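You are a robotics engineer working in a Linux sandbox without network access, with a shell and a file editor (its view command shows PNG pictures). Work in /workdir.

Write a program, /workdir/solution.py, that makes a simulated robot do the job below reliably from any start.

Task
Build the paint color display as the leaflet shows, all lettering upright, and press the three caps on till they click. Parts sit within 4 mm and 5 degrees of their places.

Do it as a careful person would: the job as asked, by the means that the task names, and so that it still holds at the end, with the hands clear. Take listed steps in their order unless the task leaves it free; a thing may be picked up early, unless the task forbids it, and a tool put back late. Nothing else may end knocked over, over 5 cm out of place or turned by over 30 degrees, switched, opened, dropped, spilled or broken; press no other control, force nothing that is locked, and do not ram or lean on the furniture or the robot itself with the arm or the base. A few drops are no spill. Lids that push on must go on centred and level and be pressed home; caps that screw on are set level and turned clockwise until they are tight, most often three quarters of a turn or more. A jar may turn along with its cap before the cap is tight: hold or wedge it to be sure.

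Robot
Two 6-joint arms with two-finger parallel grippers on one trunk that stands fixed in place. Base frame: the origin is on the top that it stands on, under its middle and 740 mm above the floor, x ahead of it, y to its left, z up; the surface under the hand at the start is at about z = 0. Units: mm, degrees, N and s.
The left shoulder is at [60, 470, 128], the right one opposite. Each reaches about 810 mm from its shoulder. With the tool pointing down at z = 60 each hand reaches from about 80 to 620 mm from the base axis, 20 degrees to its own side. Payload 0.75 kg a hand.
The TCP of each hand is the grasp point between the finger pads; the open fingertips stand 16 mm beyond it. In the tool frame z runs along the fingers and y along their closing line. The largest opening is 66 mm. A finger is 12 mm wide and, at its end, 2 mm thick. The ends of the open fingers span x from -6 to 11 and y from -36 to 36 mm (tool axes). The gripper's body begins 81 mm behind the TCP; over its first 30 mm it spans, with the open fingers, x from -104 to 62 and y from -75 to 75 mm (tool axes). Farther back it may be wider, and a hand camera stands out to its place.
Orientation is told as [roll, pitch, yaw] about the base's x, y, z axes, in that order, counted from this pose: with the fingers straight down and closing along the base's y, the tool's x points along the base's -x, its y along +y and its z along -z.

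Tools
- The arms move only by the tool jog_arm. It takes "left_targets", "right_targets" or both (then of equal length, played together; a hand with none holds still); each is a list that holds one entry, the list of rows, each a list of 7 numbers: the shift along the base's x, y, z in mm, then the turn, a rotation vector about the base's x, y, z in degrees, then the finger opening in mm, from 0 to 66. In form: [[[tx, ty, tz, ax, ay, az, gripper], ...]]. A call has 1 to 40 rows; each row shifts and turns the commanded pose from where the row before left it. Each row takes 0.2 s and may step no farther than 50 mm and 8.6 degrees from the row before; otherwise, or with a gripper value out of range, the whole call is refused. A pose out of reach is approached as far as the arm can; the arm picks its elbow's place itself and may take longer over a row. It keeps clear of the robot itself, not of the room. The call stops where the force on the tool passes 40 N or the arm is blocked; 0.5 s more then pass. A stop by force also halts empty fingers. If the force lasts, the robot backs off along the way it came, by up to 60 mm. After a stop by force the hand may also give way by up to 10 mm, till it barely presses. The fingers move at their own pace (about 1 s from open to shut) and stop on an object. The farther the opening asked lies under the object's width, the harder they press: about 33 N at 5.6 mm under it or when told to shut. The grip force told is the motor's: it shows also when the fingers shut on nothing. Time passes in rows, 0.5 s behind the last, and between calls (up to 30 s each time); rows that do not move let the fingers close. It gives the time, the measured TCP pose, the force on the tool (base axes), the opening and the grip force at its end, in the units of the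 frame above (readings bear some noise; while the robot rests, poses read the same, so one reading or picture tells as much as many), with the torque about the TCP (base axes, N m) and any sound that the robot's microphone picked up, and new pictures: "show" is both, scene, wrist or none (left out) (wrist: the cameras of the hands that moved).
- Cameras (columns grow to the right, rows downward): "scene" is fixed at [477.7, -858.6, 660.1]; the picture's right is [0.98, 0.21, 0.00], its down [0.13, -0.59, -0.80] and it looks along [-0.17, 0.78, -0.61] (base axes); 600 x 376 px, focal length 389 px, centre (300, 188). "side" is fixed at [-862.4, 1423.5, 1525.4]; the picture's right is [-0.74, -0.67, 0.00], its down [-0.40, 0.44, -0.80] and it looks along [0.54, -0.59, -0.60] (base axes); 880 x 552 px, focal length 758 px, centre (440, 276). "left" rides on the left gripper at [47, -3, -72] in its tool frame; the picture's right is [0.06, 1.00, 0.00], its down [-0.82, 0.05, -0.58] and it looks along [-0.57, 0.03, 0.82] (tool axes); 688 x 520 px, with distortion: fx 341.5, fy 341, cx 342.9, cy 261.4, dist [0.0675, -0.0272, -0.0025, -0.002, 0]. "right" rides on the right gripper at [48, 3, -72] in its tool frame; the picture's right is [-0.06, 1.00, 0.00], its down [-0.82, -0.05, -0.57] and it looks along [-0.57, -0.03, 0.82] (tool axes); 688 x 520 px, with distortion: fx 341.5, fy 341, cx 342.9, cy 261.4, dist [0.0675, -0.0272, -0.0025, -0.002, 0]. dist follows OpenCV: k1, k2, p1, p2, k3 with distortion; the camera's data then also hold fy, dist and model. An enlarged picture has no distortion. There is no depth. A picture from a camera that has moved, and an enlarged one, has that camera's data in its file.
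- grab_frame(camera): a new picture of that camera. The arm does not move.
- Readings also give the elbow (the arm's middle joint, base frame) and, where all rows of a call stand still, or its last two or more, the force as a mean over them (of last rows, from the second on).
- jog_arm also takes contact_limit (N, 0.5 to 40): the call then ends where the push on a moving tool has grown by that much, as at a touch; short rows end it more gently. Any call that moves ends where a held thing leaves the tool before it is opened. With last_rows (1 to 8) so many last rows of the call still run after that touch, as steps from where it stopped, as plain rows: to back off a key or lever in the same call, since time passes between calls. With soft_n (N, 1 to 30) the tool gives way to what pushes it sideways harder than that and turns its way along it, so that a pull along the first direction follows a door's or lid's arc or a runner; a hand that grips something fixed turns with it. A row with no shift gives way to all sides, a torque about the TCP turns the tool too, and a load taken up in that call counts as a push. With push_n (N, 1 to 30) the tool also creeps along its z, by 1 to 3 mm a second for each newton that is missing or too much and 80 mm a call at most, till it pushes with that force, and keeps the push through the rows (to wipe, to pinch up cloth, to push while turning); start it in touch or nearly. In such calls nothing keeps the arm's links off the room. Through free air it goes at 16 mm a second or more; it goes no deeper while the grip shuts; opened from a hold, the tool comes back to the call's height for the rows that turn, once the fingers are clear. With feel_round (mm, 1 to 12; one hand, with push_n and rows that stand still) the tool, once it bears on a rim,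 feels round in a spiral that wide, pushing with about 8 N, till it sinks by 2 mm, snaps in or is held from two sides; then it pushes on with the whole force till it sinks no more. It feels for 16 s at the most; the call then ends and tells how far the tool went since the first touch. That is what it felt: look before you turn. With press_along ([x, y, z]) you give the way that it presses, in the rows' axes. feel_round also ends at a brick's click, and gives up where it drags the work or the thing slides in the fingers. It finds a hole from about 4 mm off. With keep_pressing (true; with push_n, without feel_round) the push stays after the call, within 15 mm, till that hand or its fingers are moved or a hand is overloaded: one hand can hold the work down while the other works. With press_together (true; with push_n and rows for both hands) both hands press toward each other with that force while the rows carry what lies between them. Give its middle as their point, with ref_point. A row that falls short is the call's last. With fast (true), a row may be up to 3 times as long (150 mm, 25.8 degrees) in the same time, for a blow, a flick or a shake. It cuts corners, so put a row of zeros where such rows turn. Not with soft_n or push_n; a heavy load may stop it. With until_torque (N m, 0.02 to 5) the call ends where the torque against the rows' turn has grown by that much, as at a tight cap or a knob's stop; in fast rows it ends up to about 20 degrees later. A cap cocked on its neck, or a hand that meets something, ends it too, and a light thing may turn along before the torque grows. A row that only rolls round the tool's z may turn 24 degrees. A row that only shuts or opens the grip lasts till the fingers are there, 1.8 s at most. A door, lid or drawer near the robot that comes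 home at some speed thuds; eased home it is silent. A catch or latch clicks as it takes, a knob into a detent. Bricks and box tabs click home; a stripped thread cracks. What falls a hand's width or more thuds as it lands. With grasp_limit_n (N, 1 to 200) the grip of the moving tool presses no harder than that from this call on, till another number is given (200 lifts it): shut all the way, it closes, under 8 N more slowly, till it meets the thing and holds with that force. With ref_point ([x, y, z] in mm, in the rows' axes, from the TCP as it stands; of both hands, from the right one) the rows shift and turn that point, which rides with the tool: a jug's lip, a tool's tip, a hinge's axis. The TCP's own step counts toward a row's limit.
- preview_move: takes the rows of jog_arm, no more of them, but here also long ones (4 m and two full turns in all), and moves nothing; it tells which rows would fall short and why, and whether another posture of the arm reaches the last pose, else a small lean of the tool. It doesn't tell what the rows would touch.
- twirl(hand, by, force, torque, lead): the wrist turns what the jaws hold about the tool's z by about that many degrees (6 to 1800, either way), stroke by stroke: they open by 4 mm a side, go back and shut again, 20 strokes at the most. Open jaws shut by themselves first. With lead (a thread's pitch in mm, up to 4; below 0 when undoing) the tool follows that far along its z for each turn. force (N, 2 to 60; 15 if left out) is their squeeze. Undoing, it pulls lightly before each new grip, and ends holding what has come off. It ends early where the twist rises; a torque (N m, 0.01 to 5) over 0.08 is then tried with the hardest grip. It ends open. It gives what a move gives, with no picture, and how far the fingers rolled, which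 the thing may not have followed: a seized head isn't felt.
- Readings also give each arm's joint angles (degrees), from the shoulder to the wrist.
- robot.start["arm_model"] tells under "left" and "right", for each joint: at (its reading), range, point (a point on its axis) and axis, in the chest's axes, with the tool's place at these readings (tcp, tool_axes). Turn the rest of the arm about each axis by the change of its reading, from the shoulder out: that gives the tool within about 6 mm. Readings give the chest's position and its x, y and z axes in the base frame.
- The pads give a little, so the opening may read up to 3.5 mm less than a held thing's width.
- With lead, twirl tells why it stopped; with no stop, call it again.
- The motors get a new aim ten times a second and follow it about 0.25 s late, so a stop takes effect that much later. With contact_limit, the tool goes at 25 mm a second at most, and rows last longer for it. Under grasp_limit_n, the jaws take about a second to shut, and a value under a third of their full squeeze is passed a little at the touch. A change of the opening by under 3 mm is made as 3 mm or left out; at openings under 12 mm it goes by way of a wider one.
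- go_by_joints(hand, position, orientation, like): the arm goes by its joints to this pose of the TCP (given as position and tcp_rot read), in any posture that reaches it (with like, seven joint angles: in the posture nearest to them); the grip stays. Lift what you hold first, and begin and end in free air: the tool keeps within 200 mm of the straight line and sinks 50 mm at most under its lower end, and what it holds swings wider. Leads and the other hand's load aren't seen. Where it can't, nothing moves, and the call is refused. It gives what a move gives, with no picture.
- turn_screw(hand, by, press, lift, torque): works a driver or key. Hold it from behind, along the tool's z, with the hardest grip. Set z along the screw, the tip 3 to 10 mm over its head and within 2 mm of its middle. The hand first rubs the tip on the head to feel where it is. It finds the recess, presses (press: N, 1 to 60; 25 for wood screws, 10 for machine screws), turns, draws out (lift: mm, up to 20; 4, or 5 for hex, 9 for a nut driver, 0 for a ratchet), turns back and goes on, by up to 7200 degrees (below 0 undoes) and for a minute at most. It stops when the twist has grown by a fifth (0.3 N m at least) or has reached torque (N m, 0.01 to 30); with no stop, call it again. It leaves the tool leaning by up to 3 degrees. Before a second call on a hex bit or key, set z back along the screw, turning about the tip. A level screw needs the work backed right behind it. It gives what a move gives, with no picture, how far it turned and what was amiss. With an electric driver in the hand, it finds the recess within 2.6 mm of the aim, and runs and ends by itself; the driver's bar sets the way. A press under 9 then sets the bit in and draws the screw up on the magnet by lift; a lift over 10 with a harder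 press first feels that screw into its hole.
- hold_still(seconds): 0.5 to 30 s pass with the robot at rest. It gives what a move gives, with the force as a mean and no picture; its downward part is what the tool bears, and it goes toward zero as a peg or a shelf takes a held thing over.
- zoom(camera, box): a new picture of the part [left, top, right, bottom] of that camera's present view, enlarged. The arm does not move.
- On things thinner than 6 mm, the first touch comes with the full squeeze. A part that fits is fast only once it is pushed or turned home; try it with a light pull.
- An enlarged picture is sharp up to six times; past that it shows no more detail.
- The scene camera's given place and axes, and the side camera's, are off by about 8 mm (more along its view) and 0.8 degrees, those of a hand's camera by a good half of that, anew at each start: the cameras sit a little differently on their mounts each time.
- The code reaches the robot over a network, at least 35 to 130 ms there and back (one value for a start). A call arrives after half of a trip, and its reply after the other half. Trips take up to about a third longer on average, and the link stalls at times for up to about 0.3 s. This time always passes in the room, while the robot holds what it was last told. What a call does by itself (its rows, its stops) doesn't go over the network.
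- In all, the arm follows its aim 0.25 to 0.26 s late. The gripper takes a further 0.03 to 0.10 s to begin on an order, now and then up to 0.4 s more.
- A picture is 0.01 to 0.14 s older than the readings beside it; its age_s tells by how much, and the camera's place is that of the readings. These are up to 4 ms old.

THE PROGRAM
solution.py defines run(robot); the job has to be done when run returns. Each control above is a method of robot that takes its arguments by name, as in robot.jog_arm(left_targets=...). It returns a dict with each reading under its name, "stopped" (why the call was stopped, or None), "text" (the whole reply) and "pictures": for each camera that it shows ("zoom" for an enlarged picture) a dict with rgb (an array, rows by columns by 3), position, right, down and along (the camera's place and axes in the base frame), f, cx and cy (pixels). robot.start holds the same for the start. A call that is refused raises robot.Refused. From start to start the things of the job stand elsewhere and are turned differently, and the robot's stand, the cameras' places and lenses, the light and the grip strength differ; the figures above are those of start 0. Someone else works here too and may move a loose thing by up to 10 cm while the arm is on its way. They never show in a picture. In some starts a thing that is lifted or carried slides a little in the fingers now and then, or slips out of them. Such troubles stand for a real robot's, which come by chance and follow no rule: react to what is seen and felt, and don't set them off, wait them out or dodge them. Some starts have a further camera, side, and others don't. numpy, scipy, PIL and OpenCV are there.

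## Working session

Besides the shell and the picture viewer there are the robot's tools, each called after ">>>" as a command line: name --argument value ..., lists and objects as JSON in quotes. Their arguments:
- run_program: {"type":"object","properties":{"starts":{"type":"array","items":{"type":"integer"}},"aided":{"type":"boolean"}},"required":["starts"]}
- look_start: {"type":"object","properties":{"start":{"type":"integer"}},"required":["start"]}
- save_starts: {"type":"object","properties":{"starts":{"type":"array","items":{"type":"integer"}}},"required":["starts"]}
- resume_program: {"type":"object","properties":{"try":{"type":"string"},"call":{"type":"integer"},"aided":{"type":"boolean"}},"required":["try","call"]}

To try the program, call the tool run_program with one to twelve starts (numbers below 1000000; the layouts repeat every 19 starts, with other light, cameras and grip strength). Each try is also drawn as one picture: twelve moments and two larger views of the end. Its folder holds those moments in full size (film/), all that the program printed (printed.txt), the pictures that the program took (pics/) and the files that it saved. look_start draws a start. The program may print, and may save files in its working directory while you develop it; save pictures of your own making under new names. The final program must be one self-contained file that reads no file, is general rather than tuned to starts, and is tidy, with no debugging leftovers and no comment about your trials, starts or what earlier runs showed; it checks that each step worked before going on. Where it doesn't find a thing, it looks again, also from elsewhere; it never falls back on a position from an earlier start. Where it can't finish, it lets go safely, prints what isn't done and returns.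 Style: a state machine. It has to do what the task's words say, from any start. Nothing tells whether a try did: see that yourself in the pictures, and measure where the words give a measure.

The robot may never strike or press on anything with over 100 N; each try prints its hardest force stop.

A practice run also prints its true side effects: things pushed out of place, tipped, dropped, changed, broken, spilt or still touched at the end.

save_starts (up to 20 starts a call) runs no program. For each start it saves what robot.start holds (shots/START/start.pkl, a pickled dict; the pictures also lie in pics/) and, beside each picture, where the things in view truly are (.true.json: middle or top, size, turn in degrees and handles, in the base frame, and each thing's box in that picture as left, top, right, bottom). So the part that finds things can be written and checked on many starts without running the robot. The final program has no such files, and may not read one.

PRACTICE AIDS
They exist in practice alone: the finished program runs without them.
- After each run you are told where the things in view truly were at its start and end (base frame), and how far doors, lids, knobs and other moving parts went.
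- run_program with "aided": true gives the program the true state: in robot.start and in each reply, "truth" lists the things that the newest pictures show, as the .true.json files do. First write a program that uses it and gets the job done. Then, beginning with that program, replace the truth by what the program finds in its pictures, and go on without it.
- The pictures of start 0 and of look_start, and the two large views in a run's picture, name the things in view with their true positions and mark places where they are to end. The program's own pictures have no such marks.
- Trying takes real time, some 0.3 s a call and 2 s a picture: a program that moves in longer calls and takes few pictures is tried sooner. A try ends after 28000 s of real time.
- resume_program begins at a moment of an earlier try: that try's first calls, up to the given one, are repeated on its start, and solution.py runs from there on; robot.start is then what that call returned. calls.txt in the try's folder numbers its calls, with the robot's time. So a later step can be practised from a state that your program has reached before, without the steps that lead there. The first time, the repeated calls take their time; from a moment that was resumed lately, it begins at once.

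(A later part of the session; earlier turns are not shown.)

```bash
cd /workdir; cat src/00_head* src/30_shapes* src/40_belief*
```

```text
"""Builds the paint color display with two arms.

The readings of the arms are some millimetres and degrees off, so one Kalman filter holds the
errors of arms and cameras together with the poses of all things.  It is fed by fitting the
edges of the things' known shapes to pictures.  A state machine (class Job) takes the leaflet's
steps in their order: find the part, plan a grip, pick, hand over if need be, align under the
other hand's camera, insert, and check.  Lengths are in mm, angles in radians.
"""
import collections
import functools
import heapq
import itertools

import cv2
import numpy as np
from scipy.spatial.transform import Rotation

HANDS = ("left", "right")
OTHER = {"left": "right", "right": "left"}
SIDE = {"left": 1, "right": -1}
X, Y, Z = np.eye(3)
DEG = np.pi / 180
OPEN = 66.0


class Setback(Exception):
    """A step did not work out; the state machine decides how to go on."""
# ---------------------------------------------------------------------------- shapes of the things

class Shape:
    """A thing's boxes, its straight edges, and the point clouds of its round pieces."""

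    def __init__(self, size):
        self.size = np.array(size, float)
        self.spans, self.slanted, self.edges, self.rounds = [], [], [], []
        self.mark = None

    def boxes(self):
        return Boxes.join([Boxes.of(*self.spans), *self.slanted])

    def skin(self):
        """Points spread over the surface, with normals as long as the area that each stands for."""
        rng, boxes, count = np.random.default_rng(0), self.mark or self.boxes, 240
        areas = 4 * boxes.half.prod(1)[:, None] / boxes.half
        k, face = np.divmod(rng.choice(areas.size, count, p=areas.ravel() / areas.sum()), 3)
        normals = np.eye(3)[face] * (1 if self.mark else rng.choice([-1, 1], (count, 1)))
        points = np.where(normals, normals, rng.uniform(-1, 1, (count, 3))) * np.maximum(boxes.half[k] - 0.5, 0)
        points, normals = ((boxes.axes[k] @ v[..., None])[..., 0] for v in (points, normals))
        if not self.edges:
            normals = unit(points)
            points = normals * (self.size / 2 - 1)
        return boxes.centre[k] + points, normals * 2 * areas.sum() / count

    def solid(self, *span):
        self.spans.append(span)
        return self

    def edge(self, start, end, normal, other_normal, bevel=0.0, doubt=0.1):
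        self.edges.append(np.r_[start, end, normal, other_normal, bevel, doubt])
        return self

    def block(self, *span, bevels=(0.0, 0.0, 0.0), foot_doubt=0.5):
        """A box with the bevels of its foot, upright and top edges; shadows blur those at the foot."""
        ends = np.reshape(span, (3, 2)).astype(float)
        for along, i, j in itertools.product(range(3), (0, 1), (0, 1)):
            a, b = (along + 1) % 3, (along + 2) % 3
            start, end = ends[:, 0].copy(), ends[:, 1].copy()
            start[a] = end[a] = ends[a, i]
            start[b] = end[b] = ends[b, j]
            level = int(start[2] == ends[2, 1]) + int(end[2] == ends[2, 1])
            self.edge(start, end, np.eye(3)[a] * (2 * i - 1), np.eye(3)[b] * (2 * j - 1),
                      bevels[level], 0.1 if level else foot_doubt)
        return self.solid(*span)

    def rim(self, corners, normal=Z, doubt=0.5):
        for start, end in zip(corners, np.roll(corners, -1, 0)):
            self.edge(start, end, normal, normal, 0.0, doubt)
        return self

    def slot(self, x, y, z, length, width):
        return self.rim(np.array([(x + a * length / 2, y + b * width / 2, z)
                                  for a, b in ((-1, -1), (1, -1), (1, 1), (-1, 1))]))

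    def lathe(self, profile):
        """A convex piece turned about z from (radius, z) pairs."""
        angles = np.arange(32) * np.pi / 16
        self.rounds.append(np.array([(r * np.cos(a), r * np.sin(a), z) for r, z in profile for a in angles]))
        return self

    def outline(self, eye, pitch):
        """Points, about `pitch` apart, on the edges that face the eye.

        Each row holds the point, the edge's direction, the way out of the silhouette (zero on
        an inner edge), the edge's number and its doubt in mm.
        """
        rows = []
        for number, edge in enumerate(self.edges):
            start, end, n1, n2 = edge[:12].reshape(4, 3)
            sight = unit(eye - (start + end) / 2)
            facing = (n1 @ sight > 0.03, n2 @ sight > 0.03)
            if not any(facing):
                continue
            along, out, inset = unit(end - start), np.zeros(3), (n1 + n2) / 2
            if not all(facing):
                out = unit(np.cross(along, sight))
                out *= np.sign(out @ inset)
                inset = n2 if out @ n1 > out @ n2 else n1
            count = int(np.clip(np.linalg.norm(end - start) / pitch, 1, 40))
            points = start + np.outer((np.arange(count) + 1) / (count + 1), end - start) - inset * edge[12]
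            rows.append(np.c_[points, np.tile(np.r_[along, out, number, edge[13]], (count, 1))])
        for number, cloud in enumerate(self.rounds):
            sight = unit(cloud.mean(0) - eye)
            across = np.linalg.svd(sight[None])[2][1:]
            flat = (cloud - eye) @ across.T / ((cloud - eye) @ sight)[:, None] * 1000
            hull = cloud[cv2.convexHull(flat.astype(np.float32), returnPoints=False).ravel()]
            hull = np.vstack([hull, hull[:1]])
            way = np.r_[0, np.cumsum(np.linalg.norm(np.diff(hull @ across.T, axis=0), axis=1))]
            count = int(np.clip(2 * way[-1] / pitch, 16, 48))
            stations = (np.arange(count)[:, None] + [0.2, 0.5, 0.8]) * way[-1] / count
            before, points, after = np.array([np.interp(stations, way, c) for c in hull.T]).transpose(2, 1, 0)
            along = unit((after - before) @ across.T @ across)
            out = np.cross(along, sight)
            out *= np.sign(((points - cloud.mean(0)) * out).sum(1))[:, None]
            numbers = len(self.edges) + 4 * number + np.arange(count) * 4 // count
            rows.append(np.c_[points, along, out, numbers, np.full(count, 0.15)])
        return np.vstack(rows) if rows else np.zeros((0, 11))


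# Origins lie in the middle of each thing, with x along its length and z up.
POST_PITCH, POST_ROW, SLOT_ROW, SLOT_DEPTH, PLINTH_TOP = 100.0, 14.0, -32.0, 12.0, 17.0
TENON, POST_BODY, PIN = 23.0, 130.0, 23.0
POST_FOOT = TENON - 88.0
POST_TOP = POST_FOOT + POST_BODY
HOLDER_PITCH, HOLDER_ROW, HOLDER_TOP = 66.0, 24.0, 14.4
TRAY_SLOTS = [(108.0 * i, 42.0 * j) for i in (-0.5, 0.5) for j in (-1.5, -0.5, 0.5, 1.5)]
TRAY_FLOOR = 6.0
SHEET, PLAN_HEIGHT = turn(X * 60 * DEG), 43.5


def plank_shape(length, thickness, height, bevels):
    return Shape((length, thickness, height)).block(
        -length / 2, length / 2, -thickness / 2, thickness / 2, -height / 2, height / 2, bevels=bevels, foot_doubt=0.3)


def plinth_shape():
    shape = Shape((270, 100, 34)).block(-135, 135, -50, 50, -17, 17, foot_doubt=1.0)
    for k in (-1, 0, 1):
        shape.slot(k * POST_PITCH, POST_ROW, 16.2, 18.6, 12.6)
    return shape.slot(0, SLOT_ROW, 16.2, 122, 9.6)


def holder_shape():
    shape = Shape((190, 100, 2 * HOLDER_TOP)).block(-95, 95, -50, 50, -HOLDER_TOP, HOLDER_TOP, foot_doubt=1.0)
    return shape.slot(0, -28, HOLDER_TOP - 0.8, 122, 9.6)


def tray_shape():
    shape = Shape((220, 164, 16)).block(-110, 110, -82, 82, -8, 8, foot_doubt=1.0)
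    for x, y in TRAY_SLOTS:
        shape.slot(x, y, 7.2, 90.4, 11.2)
    return shape


def post_shape():
    shape = Shape((24, 22, 176))
    shape.block(-12, 12, -11, -5.7, POST_FOOT, POST_TOP, bevels=(0.2, 0.2, 0.2), foot_doubt=0.3)
    shape.block(-12, 12, 5.7, 11, POST_FOOT, POST_TOP, bevels=(0.2, 0.2, 0.2), foot_doubt=0.3)
    shape.edges = [edge for edge in shape.edges if 11 in abs(edge[[1, 4]])]
    shape.solid(-5.5, 5.5, -5.7, 5.7, POST_FOOT, POST_TOP)
    shape.block(-9, 9, -6, 6, -88, POST_FOOT, bevels=(1.8, 0.0, 0.0))
    shape.solid(-3.5, 3.5, -3.5, 3.5, POST_TOP, 88)
    return shape.lathe([(4, POST_TOP), (4, 82), (3, 86), (1.5, 88)])


def rail_shape():
    return Shape((240, 28, 12)).block(-120, 120, -14, 14, -6, 6, foot_doubt=0.3)


def cap_shape():
    return Shape((23, 23, 23)).solid(-10, 10, -10, 10, -11.5, 11.5).lathe(
        [(9, -11.5), (11.5, -7.4), (11.5, 3.5), (8.6, 9.3), (3.5, 11.5)])


def leaflet_shape():
    """The sheet on its easel, from the middle of its dark plan view, by which it is found."""
    shape = Shape((138, 25, 44))
    for x0, x1, y0, y1 in ((-336, 84, -44.7, 257.3), (-69, 69, -25.2, 25.2)):
        corners = apply(SHEET, [(x0, y0, 0), (x1, y0, 0), (x1, y1, 0), (x0, y1, 0)])
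        shape.rim(corners, SHEET[:3, 2], doubt=1.0)
    shape.solid(-336, 84, -18, 168, -PLAN_HEIGHT, 4 - PLAN_HEIGHT)
    for z in np.arange(0, 201, 40):
        shape.solid(-326, 74, z * 0.577 + 6, 163, z - 40, z)
    shape.slanted.append(Boxes.of((-336, 84, -44.7, 257.3, -4, -0.5)).at(SHEET))
    shape.mark = Boxes.of((-69, 69, -25.2, 25.2, -0.1, 0.1)).at(SHEET)
    return shape


def fingers_shape():
    """The edges of the open fingers that stand out in their own hand's picture."""
    shape = Shape((12, 66, 60))
    for mirror, (start, end, out) in itertools.product(np.array([(1, 1, 1), (1, -1, 1)]), (
            ((-3.77, 33.34, 14), (-19.9, 37.92, -30), -X), ((-2, 33.44, 16.56), (6.5, 33.44, 16.56), Z - Y),
            ((7.71, 34.33, 14), (13.32, 47.6, -15), X))):
        shape.edge(start * mirror, end * mirror, -Z, Z + 0.3 * out * mirror)
    return shape


SHAPES = {"plinth": plinth_shape(), "holder": holder_shape(), "tray": tray_shape(), "leaflet": leaflet_shape(),
          "post": post_shape(), "rail": rail_shape(), "cap": cap_shape(), "fingers": fingers_shape(),
          "slat": plank_shape(88, 10, 32, (0.8, 0.5, 0.8)), "sign": plank_shape(120, 8, 32, (1.0, 0.0, 1.4))}
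# ---------------------------------------------------------------------------- belief

class Frame:
    """A pose relative to a parent frame, with its six places in the filter's state."""

    def __init__(self, name, parent, local, index, kind=None):
        self.name, self.parent, self.local, self.index, self.kind = name, parent, local, index, kind
        self.shape = SHAPES.get(kind)
        self.known, self.tumbled = False, False    # a tumbled part may lie any way, and on anything
        self.width = 0.0    # the fingers' opening while they hold it


class Belief:
    """A Kalman filter over the errors of arms and cameras and the poses of the things.

    A parent is None (the table), a hand's name (its tool) or another frame.  Each joint is off
    by a fixed offset, a sag under its load, and a drift that fades as the arm moves on.
    """

    OFFSET = np.array([1.2, 1.2, 1.2, 3.5, 3.0, 3.0]) * DEG
    SAG = np.array([0.0, 0.3, 0.3, 0.4, 0.4, 0.0]) * DEG
    DRIFT = np.array([0.08, 0.08, 0.1, 0.2, 0.2, 0.2]) * DEG

    def __init__(self, start):
        self.P, self.surveyed = np.zeros((0, 0)), False
        self.things, self.base, self.camera, self.mount, self.fingers = [], {}, {}, {}, {}
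        self.error, self.error_index, self.joints, self.opening = {}, {}, {}, {}
        for hand in HANDS:
            tool = read_tool(start, hand)
            self.joints[hand], self.opening[hand] = read_joints(start, hand), start[hand + "_gripper_width"]
            self.error[hand] = np.zeros((3, 6))
            self.error_index[hand] = self._extend(np.diag(np.r_[self.OFFSET, self.SAG, self.DRIFT] ** 2))
            self.base[hand] = self._frame(hand, None, shift(SHOULDER[hand]), spread(1.5, 0.15))
            self.mount[hand] = inv(tool) @ read_camera(start["pictures"][hand])
            self.camera[hand] = self._frame(hand, hand, self.mount[hand], spread([3.5, 3.5, 7], 0.4))
            self.fingers[hand] = self._frame(hand, hand, np.eye(4), spread(0.3, 0.15), "fingers")
        for name, picture in start["pictures"].items():
            if name in ("scene", "side"):
                self.camera[name] = self._frame(name, None, read_camera(picture), spread([8, 8, 16], 0.8))

    def _extend(self, covariance):
        index = slice(len(self.P), len(self.P) + len(covariance))
        self.P = np.pad(self.P, (0, len(covariance)))
        self.P[index, index] = covariance
        return index

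    def _frame(self, name, parent, local, covariance, kind=None):
        return Frame(name, parent, local, self._extend(covariance), kind)

    def add(self, name, kind):
        self.things.append(self._frame(name, None, np.eye(4), spread(1.0, 1.0), kind))
        return self.things[-1]

    def take_joints(self, hand, q):
        """Takes new joint readings; the drift of each joint fades with the way gone."""
        way = abs(q - self.joints[hand])
        keep = np.exp(-(way + 0.3 * way.max()) / 0.6 - 0.002)
        index = np.arange(len(self.P))[self.error_index[hand]][12:]
        self.error[hand][2] *= keep
        self.P[index] *= keep[:, None]
        self.P[:, index] *= keep
        self.P[index, index] += (1 - keep ** 2) * self.DRIFT ** 2
        self.joints[hand] = q

    @staticmethod
    def _loads(hand, q):
        _, _, tool, axes, points = links(hand, q)
        levers = np.cross(apply(tool, Z * -100) - points, -Z)
        return (levers * axes).sum(1) / [1, 400, 300, 100, 100, 1]

    def joint_error(self, hand, q):
        offset, sag, drift = self.error[hand]
        return offset + sag * self._loads(hand, q) + drift

    def true_links(self, hand, q=None):
        """As links(), with the errors known so far."""
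        q = self.joints[hand] if q is None else q
        B = self.base[hand].local @ shift(-SHOULDER[hand])
        upper, fore, tool, axes, points = links(hand, q + self.joint_error(hand, q))
        return B @ upper, B @ fore, B @ tool, axes @ B[:3, :3].T, apply(B, points)

    def tool(self, hand, q=None):
        return self.true_links(hand, q)[2]

    def joints_for(self, hand, T):
        """The joint readings at which the tool truly has the pose T, or None."""
        q = inverse(hand, shift(SHOULDER[hand]) @ inv(self.base[hand].local) @ T)
        return None if q is None else q - self.joint_error(hand, q - self.error[hand][0])

    def where(self, frame):
        if frame is None:
            return np.eye(4)
        return self.tool(frame) if frame in HANDS else self.where(frame.parent) @ frame.local

    def _jacobian(self, frame):
        """How the state moves a frame, as a twist in the table's axes."""
        if frame is None:
            return np.zeros((6, len(self.P)))
        if frame in HANDS:
            axes, points = self.true_links(frame)[3:]
            columns = np.c_[np.cross(points, axes), axes].T
            J = self._jacobian(self.base[frame])
            J[:, self.error_index[frame]] = np.c_[columns, columns * self._loads(frame, self.joints[frame]), columns]
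            return J
        J = self._jacobian(frame.parent)
        J[:, frame.index] = adjoint(self.where(frame))
        return J

    def relative(self, frame, origin):
        """A frame's pose seen from another, and how the state moves it along its own axes."""
        T = self.where(frame)
        return inv(self.where(origin)) @ T, adjoint(inv(T)) @ (self._jacobian(frame) - self._jacobian(origin))

    def doubt(self, frame, origin):
        J = self.relative(frame, origin)[1]
        return J @ self.P @ J.T

    def put(self, thing, parent, local, covariance):
        """Forgets what was known of a thing and gives it a new pose."""
        self.P[thing.index] = self.P[:, thing.index] = 0
        self.P[thing.index, thing.index] = covariance
        thing.parent, thing.local, thing.known = parent, local, True
        thing.tumbled &= parent is None

    def turn_round(self, thing, T):
        """Turns a thing by T into another pose in which it looks much the same."""
        A = adjoint(inv(T))
        self.P[thing.index] = A @ self.P[thing.index]
        self.P[:, thing.index] = self.P[:, thing.index] @ A.T
        thing.local = thing.local @ T

    def lose(self, thing):
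        """Forgets where a thing is; its last pose stays as a hint for the search."""
        thing.parent, thing.local, thing.known, thing.tumbled = None, self.where(thing), False, True

    def loosen(self, thing, covariance):
        self.P[thing.index, thing.index] += covariance

    def correct(self, frame, origin, seen, information):
        """Takes in a fit: `seen` is the best relative pose given the prior and a picture."""
        for _ in range(3):
            T, J = self.relative(frame, origin)
            PJ = self.P @ J.T
            self._step(PJ @ np.linalg.solve(J @ PJ, untwist(inv(T) @ seen)))
        self.P -= PJ @ np.linalg.solve(information @ J @ PJ + np.eye(6), information) @ PJ.T
        self.P = (self.P + self.P.T) / 2

    def constrain(self, frame, origin, T, covariance):
        """Takes in that a relative pose is T, to within a covariance."""
        expected, prior = self.relative(frame, origin)[0], self.doubt(frame, origin)
        x = prior @ np.linalg.solve(prior + covariance, untwist(inv(expected) @ T))
        self.correct(frame, origin, expected @ twist(x), np.linalg.inv(covariance))

    def _step(self, dx):
        for hand in HANDS:
            self.error[hand] += dx[self.error_index[hand]].reshape(3, 6)
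        for frame in [*self.base.values(), *self.camera.values(), *self.fingers.values(), *self.things]:
            frame.local = frame.local @ twist(dx[frame.index])

    def arm_boxes(self, hand, q=None, opening=None):
        upper, fore, tool = self.true_links(hand, q)[:3]
        gripper = gripper_boxes(self.opening[hand] if opening is None else opening)
        return Boxes.join([UPPER_BOX.at(upper), FORE_BOX.at(fore), gripper.at(tool)])

    def thing_boxes(self, without=()):
        return Boxes.join(thing.shape.boxes.at(self.where(thing))
                          for thing in self.things if thing.known and thing not in without)

    def screens(self, camera, thing):
        """All that may hide a thing from a camera."""
        if thing.kind == "fingers":
            return Boxes.of()
        arms = [finger_boxes(self.opening[hand]).at(self.tool(hand)) if hand == camera
                else self.arm_boxes(hand) for hand in HANDS]
        return Boxes.join([self.thing_boxes([thing]), MAST, ARM_FEET, *arms])
```

```bash
cd /workdir; cat src/55_finding* src/57_eyes*
```

```text
# ---------------------------------------------------------------------------- finding things by colour

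# Log ratios red/green and blue/green and log brightness, against the table's: means, deviations.
COLOURS = {"table": (0.0, 0.0, -0.1, 0.022, 0.025, 0.25), "red": (0.72, 0.06, -0.7, 0.17, 0.05, 0.35),
           "black": (-0.07, 0.16, -1.1, 0.05, 0.08, 0.35), "orange": (0.5, -0.58, -0.45, 0.07, 0.11, 0.35),
           "blue": (-0.43, 0.4, -0.45, 0.12, 0.08, 0.35), "yellow": (0.1, -0.78, -0.3, 0.05, 0.16, 0.35),
           "green": (-0.38, -0.28, -0.5, 0.1, 0.07, 0.35), "white": (-0.07, 0.11, 0.2, 0.025, 0.03, 0.3),
           "pink": (0.28, 0.21, -0.05, 0.06, 0.045, 0.35), "cream": (-0.01, -0.095, 0.05, 0.022, 0.033, 0.33),
           "pale": (0.09, -0.135, -0.05, 0.025, 0.03, 0.27), "dark": (0.19, -0.1, -0.75, 0.08, 0.12, 0.33)}
PAINT = {"leaflet": ["dark"], "tray": ["pale", "cream"], "holder": ["pale", "cream"], "plinth": ["dark"],
         "post": ["dark"], "rail": ["dark"], "sign": ["cream"], "cap": ["white"], "fingers": ["black"]}

# The ways in which each kind can rest on the table, and how closely it then keeps to them.
FLAT, HALF_TURN = turn(X * 90 * DEG), turn(Z * np.pi)
RESTS = {"leaflet": [shift(Z * PLAN_HEIGHT)], "tray": [shift(Z * 8)], "holder": [shift(Z * HOLDER_TOP)],
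         "plinth": [shift(Z * 17)], "rail": [shift(Z * 6)], "cap": [shift(Z * 11.5)],
         "post": [shift(Z * 88), shift(Z * 11) @ FLAT, shift(Z * 12) @ turn(Y * 90 * DEG)],
         "slat": [shift(Z * 18), shift(Z * 5) @ FLAT], "sign": [shift(Z * 20), shift(Z * 5) @ FLAT]}
UPSET = {"cap": [shift(Z * 11.5) @ FLAT], "rail": [shift(Z * 14) @ FLAT]}
LEVEL, PROPPED = spread([60, 60, 0.3], [0.1, 0.1, 30]), spread([60, 60, 7], [3, 3, 30])
RAISED, TILTED = spread([60, 60, 12], [1, 1, 30]), spread([60, 60, 15], [10, 10, 30])
RESTING = {"slat": PROPPED, "sign": PROPPED, "post": PROPPED, "cap": spread([60, 60, 0.5], 0.1)}
SOLITARY, LETTERED = ("slat", "sign", "cap"), ("slat", "sign")
ZONE = np.array([[-20, -640], [700, 640]])


def paint(thing):
    return PAINT.get(thing.kind, [thing.name])


def in_own_axes(covariance, T):
    """A covariance along the axes that T is given in, turned to T's own axes."""
    A = adjoint(pose(T[:3, :3].T))
    return A @ covariance @ A.T


def rests(thing):
    """The poses to search a thing in, each with how closely it keeps to it."""
    if not thing.tumbled:
        return [(rest, RESTING.get(thing.kind, LEVEL)) for rest in RESTS[thing.kind]]
    ways = [(0, spread([60, 60, 2], [0.1, 0.1, 30])), (25, RAISED)]
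    ways += [(0, TILTED), (30, TILTED)] * (thing.kind != "cap")
    return [(shift(Z * lift) @ rest, leeway)
            for rest in RESTS[thing.kind] + UPSET.get(thing.kind, []) for lift, leeway in ways]


def table_tint(belief, view):
    """The most common tint where a view should show the table; None if it shows too little."""
    grid = np.c_[np.random.default_rng(0).uniform([0, -600], [520, 600], (6000, 2)), np.zeros(6000)]
    points = apply(inv(belief.where(belief.camera[view.camera])), grid)
    pixels = view.pixels(points)
    seen = view.read(view.tints, pixels[(points[:, 2] > 30) & view.read(view.valid, pixels)])
    if len(seen) < 300:
        return None
    seen = seen[seen[:, 2] > np.percentile(seen[:, 2], 75) - 0.4]
    tint = np.median(seen, 0)
    for width in (0.06, 0.04, 0.03):
        near = np.linalg.norm(seen[:, :2] - tint[:2], axis=1) < width
        tint = np.median(seen[near], 0) if near.any() else tint
    return tint


class Scan:
    """A view's pixels, sorted by colour."""

    def __init__(self, belief, view, table):
        self.belief, self.view = belief, view
        tints = view.tints - table.astype(np.float32)
        costs = [((tints - model[:3]) / model[3:]) ** 2 @ np.ones(3, np.float32) + 2 * np.log(model[3:]).sum()
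                 for model in np.array(list(COLOURS.values()), np.float32)]
        self.labels = np.argmin(costs, 0)
        self.blind = self._mask(["black"]) | ~view.valid

    @property
    def eye(self):
        return self.belief.where(self.belief.camera[self.view.camera])

    def _mask(self, colours):
        return np.isin(list(COLOURS), colours)[self.labels] & self.view.valid

    def mask(self, thing):
        return self._mask(paint(thing))

    def _cover(self, shape, poses, votes):
        """For each pose, the votes of the pixels that the shape covers, and their number."""
        points, normals = shape.skin
        poses = inv(self.eye) @ poses
        R = poses[:, :3, :3].transpose(0, 2, 1)
        points = points @ R + poses[:, None, :3, 3]
        depth = np.maximum(points[..., 2], 30)
        area = np.maximum(-((normals @ R) * points).sum(2), 0) * self.view.f ** 2 / depth ** 3
        return (area * self.view.read(votes, self.view.pixels(points))).sum(1), area.sum(1)

    def _taken(self, thing, pixels):
        """Which pixels show other known things of the colour of a tumbled part that has no lettering."""
        if thing.kind in LETTERED or not thing.tumbled:
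            return np.zeros(len(pixels), bool)
        unlike = [other for other in self.belief.things if other is thing or paint(other) != paint(thing)]
        ends = apply(self.eye, self.view.rays(pixels) * 1500)
        return self.belief.thing_boxes(unlike).grown(3).hide(self.eye[:3, 3], ends)

    def fill(self, thing, T):
        """The share of a thing's visible surface that has its colour, and the visible share."""
        points, normals = thing.shape.skin
        points = apply(T, points)
        area = np.maximum((unit(self.eye[:3, 3] - points) * (normals @ T[:3, :3].T)).sum(1), 0)
        pixels = self.view.pixels(apply(inv(self.eye), points))
        coloured = self.view.read(self.mask(thing), pixels)
        shown = (coloured | ~self.view.read(self.blind, pixels)) & ~self.belief.screens(
            self.view.camera, thing).hide(self.eye[:3, 3], points, 3.0)
        own = (coloured & shown) * (1 - 0.35 * self._taken(thing, pixels))
        return area @ own / (area @ shown + 1e-9), area @ shown / (area.sum() + 1e-9)

    def lettering(self, thing, T):
        """1 if a part at T shows its lettering upright, -1 if upside down, 0 if blank; None if not to be told.

        The lettering is a band of fine contrast that lies toward the upper edge of either face.
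        """
        view, eye = self.view, apply(inv(T), self.eye[:3, 3])
        x, z = np.meshgrid(np.arange(-32, 32, 0.4), [-6, -5, -4, -3, 3, 4, 5, 6])
        points = apply(T, np.c_[x.ravel(), np.full(x.size, np.sign(eye[1]) * thing.shape.size[1] / 2), z.ravel()])
        pixels = view.pixels(apply(inv(self.eye), points))
        hidden = self.belief.screens(view.camera, thing).grown(3).hide(self.eye[:3, 3], points, 5.0)
        usable = (view.read(view.valid, pixels) & ~hidden).reshape(x.shape).all(0)
        usable = usable[1:] & usable[:-1]
        if abs(unit(eye)[1]) < 0.25 or usable.mean() < 0.3 or view.f / np.linalg.norm(eye) < 2:
            return None
        tones = cv2.remap(view.tones, pixels.reshape(*x.shape, 2).astype(np.float32), None, cv2.INTER_LINEAR)
        lower, upper = (np.diff(tones.mean(2))[:, usable] ** 2).reshape(2, -1).mean(1) + 0.012
        return 1 if upper > 5 * lower else -1 if lower > 5 * upper else 0 if lower + upper < 0.04 else None

    def hole(self, middle):
        """The way from a cap's middle to its hole, if that shows as a dark disc in a lighter ring; else None."""
        view, middle = self.view, apply(inv(self.eye), middle)
        ways = unit(np.random.default_rng(0).normal(size=(4000, 3)))
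        ways = ways[ways @ unit(middle) < -0.3]
        across, angles = unit(np.cross(ways, middle)), np.arange(16)[:, None, None] * np.pi / 8
        ring = np.cos(angles) * across + np.sin(angles) * np.cross(ways, across)
        inner, outer = (view.pixels(middle + 11.5 * ways + radius * ring) for radius in (3.0, 6.3))
        brightness = view.tints[..., 2]
        contrast = (view.read(brightness, outer) - view.read(brightness, inner)) * view.read(view.valid, outer)
        contrast = np.percentile(contrast, 15, axis=0)
        return self.eye[:3, :3] @ ways[contrast.argmax()] if contrast.max() > 0.2 else None

    def candidates(self, thing):
        """Where the thing would match a patch of its colour: overlap, pose as seen and as at rest."""
        rng, eye, found = np.random.default_rng(0), self.eye[:3, 3], []
        screens = self.belief.screens(self.view.camera, thing).grown(3)
        mask = cv2.morphologyEx(self.mask(thing).astype(np.uint8), cv2.MORPH_OPEN, np.ones((2, 2)))
        grid = np.mgrid[:self.view.size[1]:4, :self.view.size[0]:4][::-1]
        taken = self._taken(thing, grid.reshape(2, -1).T).reshape(grid[0].shape).astype(np.uint8)
        taken = cv2.resize(taken, mask.shape[::-1], interpolation=cv2.INTER_NEAREST)
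        votes, mask = np.where(mask, 1.0 - 0.65 * taken, 0.85 * self.blind - 1.0), mask * (1 - taken)
        _, patches, stats, _ = cv2.connectedComponentsWithStats(mask)
        for patch in np.flatnonzero(stats[:, 4] > 25)[1:]:
            rays = self.view.rays(rng.choice(np.argwhere(patches == patch), 60)[:, ::-1]) @ self.eye[:3, :3].T
            for rest, leeway in rests(thing):
                depth = (rest[2, 3] - eye[2]) / np.minimum(rays[:, 2], -0.05)
                places = eye + rays * depth[:, None]
                places = places[((places[:, :2] > ZONE[0]) & (places[:, :2] < ZONE[1])).all(1)]
                extent = np.sort(thing.shape.size) * self.view.f / np.median(depth)
                if len(places) and stats[patch, 4] > 0.25 * extent[0] * extent[2]:
                    places = places[~screens.hide(eye, places, 8.0)]
                    if len(places) >= 6:
                        total, area, *poses = self._climb(thing, rest, leeway is TILTED, places, votes, rng)
                        if total > 0.45 * max(area, stats[patch, 4] * (thing.kind in SOLITARY)):
                            found.append((total / max(area, stats[patch, 4]), *poses, leeway))
        return sorted(found, key=lambda entry: -entry[0])[:12 if thing.tumbled else 5]

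    def _climb(self, thing, rest, tilted, places, votes, rng):
        """Searches place, range, heading and any tilt for the most votes; gives votes, area and poses."""
        trials = np.array([(x, y, 0, yaw, 0, 0) for x, y, _ in places[:25]
                           for yaw in (np.arange(12) + rng.uniform()) * 30 * DEG])
        scales = [*[thing.shape.size.max()] * 2, 6.0, 2.0, *[2.0 * tilted] * 2]
        for width in np.geomspace(0.12, 0.01, 14 if tilted else 7):
            poses = np.tile(np.eye(4), (len(trials), 1, 1))
            poses[:, :3, :3] = Rotation.from_euler("ZYX", trials[:, 3:]).as_matrix() @ rest[:3, :3]
            poses[:, :2, 3], poses[:, 2, 3] = trials[:, :2], rest[2, 3]
            poses[:, :3, 3] += unit(self.eye[:3, 3] - poses[:, :3, 3]) * 25 * np.tanh(trials[:, 2:3])
            total, area = self._cover(thing.shape, poses, votes)
            best = np.argsort(-total * (1 - 0.1 * (trials[:, 4:] ** 2).sum(1)))[:6]
            steps = rng.normal(0, width, (120, 6)) * scales * rng.integers(0, 2, (120, 6))
            trials = np.vstack([trials[best], trials[best].repeat(20, 0) + steps])
        T, heading = poses[best[0]], trials[0, 3]
        sight = T[:3, 3] - self.eye[:3, 3]
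        rested = pose(rot(Z * heading) @ rest[:3, :3], T[:3, 3] + sight * (rest[2, 3] - T[2, 3]) / sight[2])
        return total[best[0]], area[best[0]], T, rested
# ---------------------------------------------------------------------------- keeping track of the things

class Eyes:
    """Takes pictures and feeds what they show to the belief."""

    def __init__(self, robot, belief):
        self.robot, self.belief = robot, belief
        self.frames = {camera: View(camera, robot.start["pictures"][camera]) for camera in belief.camera}
        self.tables = {camera: [] for camera in belief.camera}
        self.fronts = {thing: 0.0 for thing in belief.things if thing.kind in ("plinth", "holder")}
        self.unread = set()    # parts whose lettering has not been made out yet
        self.trust = collections.defaultdict(float)    # a thing's best fit, less its later absences
        for view in self.frames.values():
            self._note_table(view)

    def _note_table(self, view):
        tint = table_tint(self.belief, view)
        if tint is not None:
            self.tables[view.camera].append(tint)

    def _scan(self, view):
        tints = self.tables[view.camera] or sum(self.tables.values(), [])
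        return Scan(self.belief, view, np.median(tints, 0))

    def wide(self, camera, calibrating=False):
        view = View(camera, self.robot.grab_frame(camera=camera)["pictures"][camera])
        if calibrating:
            self._note_table(view)
        scan = self._scan(view)
        if camera in HANDS and self.belief.opening[camera] > OPEN - 0.5:
            self.track(scan, self.belief.fingers[camera])
        return scan

    def close(self, camera, points, margin):
        """An enlarged view of some points with `margin` mm round them; None if they are out of view."""
        frame = self.frames[camera]
        points = apply(inv(self.belief.where(self.belief.camera[camera])), points)
        pixels = frame.pixels(points)
        if points[:, 2].min() < 30 or not frame.read(frame.valid, pixels).any():
            return None
        pixels = np.clip(pixels, 0, frame.size)
        extent = np.ptp(pixels, axis=0) + 2 * margin * frame.f / points[:, 2].min()
        size = frame.size * np.clip((extent / frame.size).max(), 1 / 6, 1)
        corner = np.clip((pixels.min(0) + pixels.max(0) - size) / 2, 0, frame.size - size)
        box = [int(value) for value in (*corner, *(corner + size))]
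        return self._scan(View(camera, self.robot.zoom(camera=camera, box=box)["pictures"]["zoom"]))

    @staticmethod
    def _started(scan, thing, seen, slack=0.0):
        """A fit that starts from a pose which the colours suggest, and has to agree with them."""
        fit = Fit(scan, thing, slack)
        fit.run(inv(scan.eye) @ seen)
        fit.filled, fit.shown = scan.fill(thing, scan.eye @ fit.pose)
        barred = Boxes.join([ARM_FEET.grown(30 * Z), MAST, *[TABLE] * scan.belief.surveyed])
        sunk = thing.kind in SOLITARY and thing.shape.boxes.at(scan.eye @ fit.pose).gap(barred) < -6
        if fit.filled < 0.72 or fit.shown < 0.5 or fit.surprise > 5 or sunk:
            fit.support = 0.0
        return fit

    def _from_colours(self, scan, thing, slack=0.0):
        return [self._started(scan, thing, self._nearest_twin(thing, seen), slack)
                for _, seen, _, _ in scan.candidates(thing)]

    def _nearest_twin(self, thing, T):
        """Of the poses in which a thing looks as in T, the one nearest to its believed pose."""
        believed = self.belief.where(thing)
        if thing.kind == "cap":
            return pose(believed[:3, :3], T[:3, 3])
        return min((T @ turn(axis * np.pi) for axis in (0 * X, X, Y, Z)), key=lambda twin: apart(twin, believed)[1])

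    def track(self, scan, thing, slack=None):
        """Refines the pose of a known thing; says whether it was seen, or None if out of sight.

        With slack, a poor fit gives way to a clearly better one that far off.
        """
        fit = Fit(scan, thing)
        vagueness = fit.vagueness()
        if vagueness is None:
            return None
        fit.run()
        if vagueness > 8 and thing.kind != "fingers" and thing.parent is None and not (
                fit.support > 0.75 and scan.fill(thing, scan.eye @ fit.pose)[0] > 0.2):
            fit = max(self._from_colours(scan, thing) + [self._started(scan, thing, scan.eye @ fit.pose)],
                      key=lambda fit: fit.merit)
        if fit.surprise > 5:
            fit.support = 0.0
        if slack is not None and fit.support < 0.75:
            loose = Fit(scan, thing, slack)
            loose.run()
            rivals = [self._started(scan, thing, scan.eye @ loose.pose, slack)]
            rivals += self._from_colours(scan, thing, slack) if thing.parent is None else []
            rival = max(rivals, key=lambda fit: fit.merit)
            if rival.support > max(fit.support + 0.13, 0.58) and (
                    rival.filled > scan.fill(thing, scan.eye @ fit.pose)[0] - 0.02):
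                fit = rival
        if fit.support < (0.72 if thing.kind == "fingers" else 0.48):
            return False
        fit.accept()
        self.trust[thing] = max(self.trust[thing], fit.support)
        return True

    def review(self, scan, thing):
        """Tracks a thing that may have been shoved on the table or have slid in the fingers."""
        if thing.parent in HANDS:
            slack = spread([6, 0.3, 6], [0.5, 10, 0.5])
        elif thing.parent is None:
            leeway = TILTED if thing.tumbled else RESTING.get(thing.kind, LEVEL)
            slack = spread([45, 45, 0.3], [0.1, 0.1, 25]) + leeway * np.diag([0, 0, 1, 1, 1, 0])
        else:
            return self.track(scan, thing)
        seen = self.track(scan, thing, in_own_axes(slack, thing.local))
        return self._rolled(scan, thing) if seen is False and thing.kind == "post" else seen

    def _rolled(self, scan, post):
        """Turns a post a quarter round if it is plainly seen so; says whether it is."""
        fits = []
        for way in (1, -1):
            fits.append(Fit(scan, post, spread(1.5, 1.5)))
            self.belief.turn_round(post, turn(Z * way * 90 * DEG))
        if fits[1].run() < max(fits[0].run() + 0.15, 0.58):
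            return False
        self.belief.turn_round(post, turn(Z * 90 * DEG))
        fits[1].accept()
        return True

    def find_among(self, scan, thing, places):
        """Finds a part near one of some poses in its parent's frame; the first is the likeliest."""
        belief, best = self.belief, (0.45, None, thing.local)
        for place in places:
            filled, shown = scan.fill(thing, belief.where(thing.parent) @ place)
            if filled > 0.7 and shown > 0.3:
                thing.local = place
                fit = Fit(scan, thing, spread([0.3, 0.3, 2.0], [0.5, 1.5, 0.5]))
                worth = fit.run() + (-0.05 if place is not places[0] else 0.14 if filled > 0.85 else 0.06)
                say('among', round(place[2, 3] - places[0][2, 3]), np.round([filled, shown, fit.support], 2))
                if worth > best[0] and fit.surprise < 5 and fit.posterior[2, 2] < 0.8:
                    best = (worth, fit, place)
        _, fit, thing.local = best
        if fit:
            fit.accept()
        return bool(fit)

    def settle(self, thing):
        """Takes in that a small part with nothing else under it rests flat on the table."""
        T = thing.local
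        axis = abs(T[2, :3]).argmax()
        rested = pose(rot(np.cross(T[:3, axis] * np.sign(T[2, axis]), Z)) @ T[:3, :3],
                      [*T[:2, 3], thing.shape.size[axis] / 2])
        far, turned = apart(T, rested)
        if far < 15 and turned < 9 * DEG and thing.shape.boxes.at(rested).gap(self.belief.thing_boxes([thing])) > 1:
            self.belief.constrain(thing, None, rested, in_own_axes(LEVEL, rested))

    def _slot(self, thing):
        """Takes in that a slat which stands in the tray stands in one of its slots."""
        tray = next(other for other in self.belief.things if other.kind == "tray")
        T = inv(tray.local) @ thing.local
        slots = [shift([x, y, TRAY_FLOOR + 8]) @ turn(axis * np.pi) for x, y in TRAY_SLOTS for axis in (0 * X, X, Y, Z)]
        slot = min(slots, key=lambda slot: np.dot(apart(slot, T), [1, 100]))
        far, turned = apart(slot, T)
        if tray.known and 2.5 < far < 30 and turned < 10 * DEG:
            self.belief.loosen(thing, spread(30, 10))
            self.belief.constrain(thing, tray, slot, spread([1.2, 0.7, 0.5], [1.0, 0.3, 0.6]))

    def _shaken(self, scan, fit):
        """The best of some more fits that start round a given one."""
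        for jolt in np.random.default_rng(0).multivariate_normal(np.zeros(6), spread(3, 8), 6):
            fit = max(fit, self._started(scan, fit.thing, scan.eye @ fit.pose @ twist(jolt)), key=lambda fit: fit.merit)
        return fit

    def _oddness(self, thing, T):
        """How unlikely it is that a tumbled part lies so: askew, in the air, or sunk into table or plinth."""
        boxes, parts = thing.shape.boxes.at(T), [other for other in self.belief.things if other.kind != "plinth"]
        to_firm, to_any = (boxes.gap(Boxes.join([TABLE, self.belief.thing_boxes(without)]))
                           for without in (parts, [thing]))
        return 0.1 * (max(to_any, -to_firm) / 8) ** 2 + 0.5 * (1 - abs(thing.local[2, :3] @ T[2, :3]))

    def _best_find(self, scan, thing, near=None):
        """The best fit of a thing anywhere in a view or near a point, and its pose at rest with its doubt."""
        belief, best, small = self.belief, (0.0, None, None), thing.kind in SOLITARY
        leaflet = belief.thing_boxes([other for other in belief.things if other.kind != "leaflet"])
        for overlap, seen, rested, leeway in scan.candidates(thing):
            if near is not None and np.linalg.norm(rested[:2, 3] - near[0]) > near[1]:
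                continue
            headings = 2 if thing.kind in ("plinth", "holder", "post") else 1
            for angle in np.arange(0, 360, 30 if thing.kind == "cap" and rested[2, 2] < 0.5 else 360 / headings) * DEG:
                rest = veered(rested, angle), in_own_axes(leeway, veered(rested, angle))
                belief.put(thing, None, *rest)
                fit = self._started(scan, thing, veered(seen, angle))
                if thing.tumbled and thing.kind != "cap":
                    fit = self._shaken(scan, fit)
                T = scan.eye @ fit.pose
                if small and thing.shape.boxes.at(T).gap(leaflet) < -8 * thing.tumbled:
                    continue
                if fit.support > (0.42 if small else 0.6) and fit.shown > (0.75 if small else 0.6):
                    worth = fit.support + overlap - (self._oddness(thing, T) if thing.tumbled else 0)
                    best = max(best, (worth, fit, rest), key=lambda entry: entry[0])
        thing.known = False
        return best[1:]

    def discover(self, scan, thing):
        """Searches a wide view for a thing that is unknown or in doubt.

        A small one has to stand an enlarged look as well, and lettering outweighs any fit without.
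        """
        belief, lettering = self.belief, None
        before = thing.local, thing.known, belief.P.copy()
        fit, rest = self._best_find(scan, thing)
        if fit and thing.kind in SOLITARY:
            scan = self.close(scan.view.camera, apply(scan.eye @ fit.pose, thing.shape.skin[0]), 25)
            fit, rest = self._best_find(scan, thing, (rest[0][:2, 3], 40)) if scan else (None, None)
        if fit and thing.kind in LETTERED:
            lettering = scan.lettering(thing, scan.eye @ fit.pose)
        if not fit or lettering == 0 or before[1] and not lettering and fit.support < self.trust[thing] + 0.08:
            thing.local, thing.known, belief.P = before
            return False
        belief.put(thing, None, *rest)
        fit.accept()
        self.trust[thing] = fit.support
        if thing.kind in LETTERED:
            self.unread.add(thing)
        self.read_upright(scan, thing)
        for content in belief.things:
            content.known |= content.parent is thing
        return True

    def missing(self):
        """The things that are unknown, or have tumbled and are not made sure of yet."""
        return [thing for thing in self.belief.things if not thing.known or thing.tumbled and thing in self.unread]

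    def _check_front(self, scan, fixture):
        """Turns a fixture round if its slots and contents fit better that way, over all views."""
        parts, hits = [thing for thing in self.belief.things if fixture in (thing, thing.parent)], []
        for _ in range(2):
            fits = [Fit(scan, part) for part in parts]
            hits.append(sum((fit.run() - 0.35) * fit.count for fit in fits))
            self.belief.turn_round(fixture, HALF_TURN)
        self.fronts[fixture] += hits[0] - hits[1]
        if self.fronts[fixture] < 0:
            self.fronts[fixture] *= -1
            self.belief.turn_round(fixture, HALF_TURN)

    def read_upright(self, scan, thing):
        """Puts right which way up a part is, if its lettering or its hole shows."""
        belief, T = self.belief, self.belief.where(thing)
        verdict = scan.lettering(thing, T) if thing.kind in LETTERED else None
        if verdict:
            self.unread.discard(thing)
        if verdict == -1:
            belief.turn_round(thing, turn(Y * np.pi))
        way = scan.hole(T[:3, 3]) if thing.kind == "cap" and thing.tumbled else None
        if way is not None and way @ T[:3, 2] > -0.97:
            across = unit(np.cross(way, T[:3, 1]))
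            belief.turn_round(thing, pose(T[:3, :3].T @ np.c_[across, np.cross(across, way), -way]))
            belief.loosen(thing, spread(3, 5))
            self.track(scan, thing)

    def study(self, camera, calibrating=False):
        """Tracks the known things in a wide view and searches it for the others.

        Gives the scan and the things that should have shown in it but did not.
        """
        scan, things = self.wide(camera, calibrating), self.belief.things
        for fixture, evidence in self.fronts.items():
            if fixture.known and evidence < 150:
                self._check_front(scan, fixture)
        waiting = [thing for thing in things if thing.known and thing.parent not in HANDS]
        waiting = [thing for thing in waiting if thing.kind == "rail" or self.track(scan, thing) is False]
        unseen = [thing for thing in waiting if self.review(scan, thing) is False]
        for thing in unseen:
            self.trust[thing] -= 0.05
        for thing in things:
            doubted = thing in unseen and (thing.tumbled or thing.kind in SOLITARY and self.trust[thing] < 0.55)
            wanted = doubted or not thing.known or thing in self.unread
            if thing.parent is None and wanted and self.discover(scan, thing) and thing in unseen:
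                unseen.remove(thing)
            if thing.kind == "slat" and thing.known and thing.parent is None and not thing.tumbled:
                self._slot(thing)
        return scan, unseen
```

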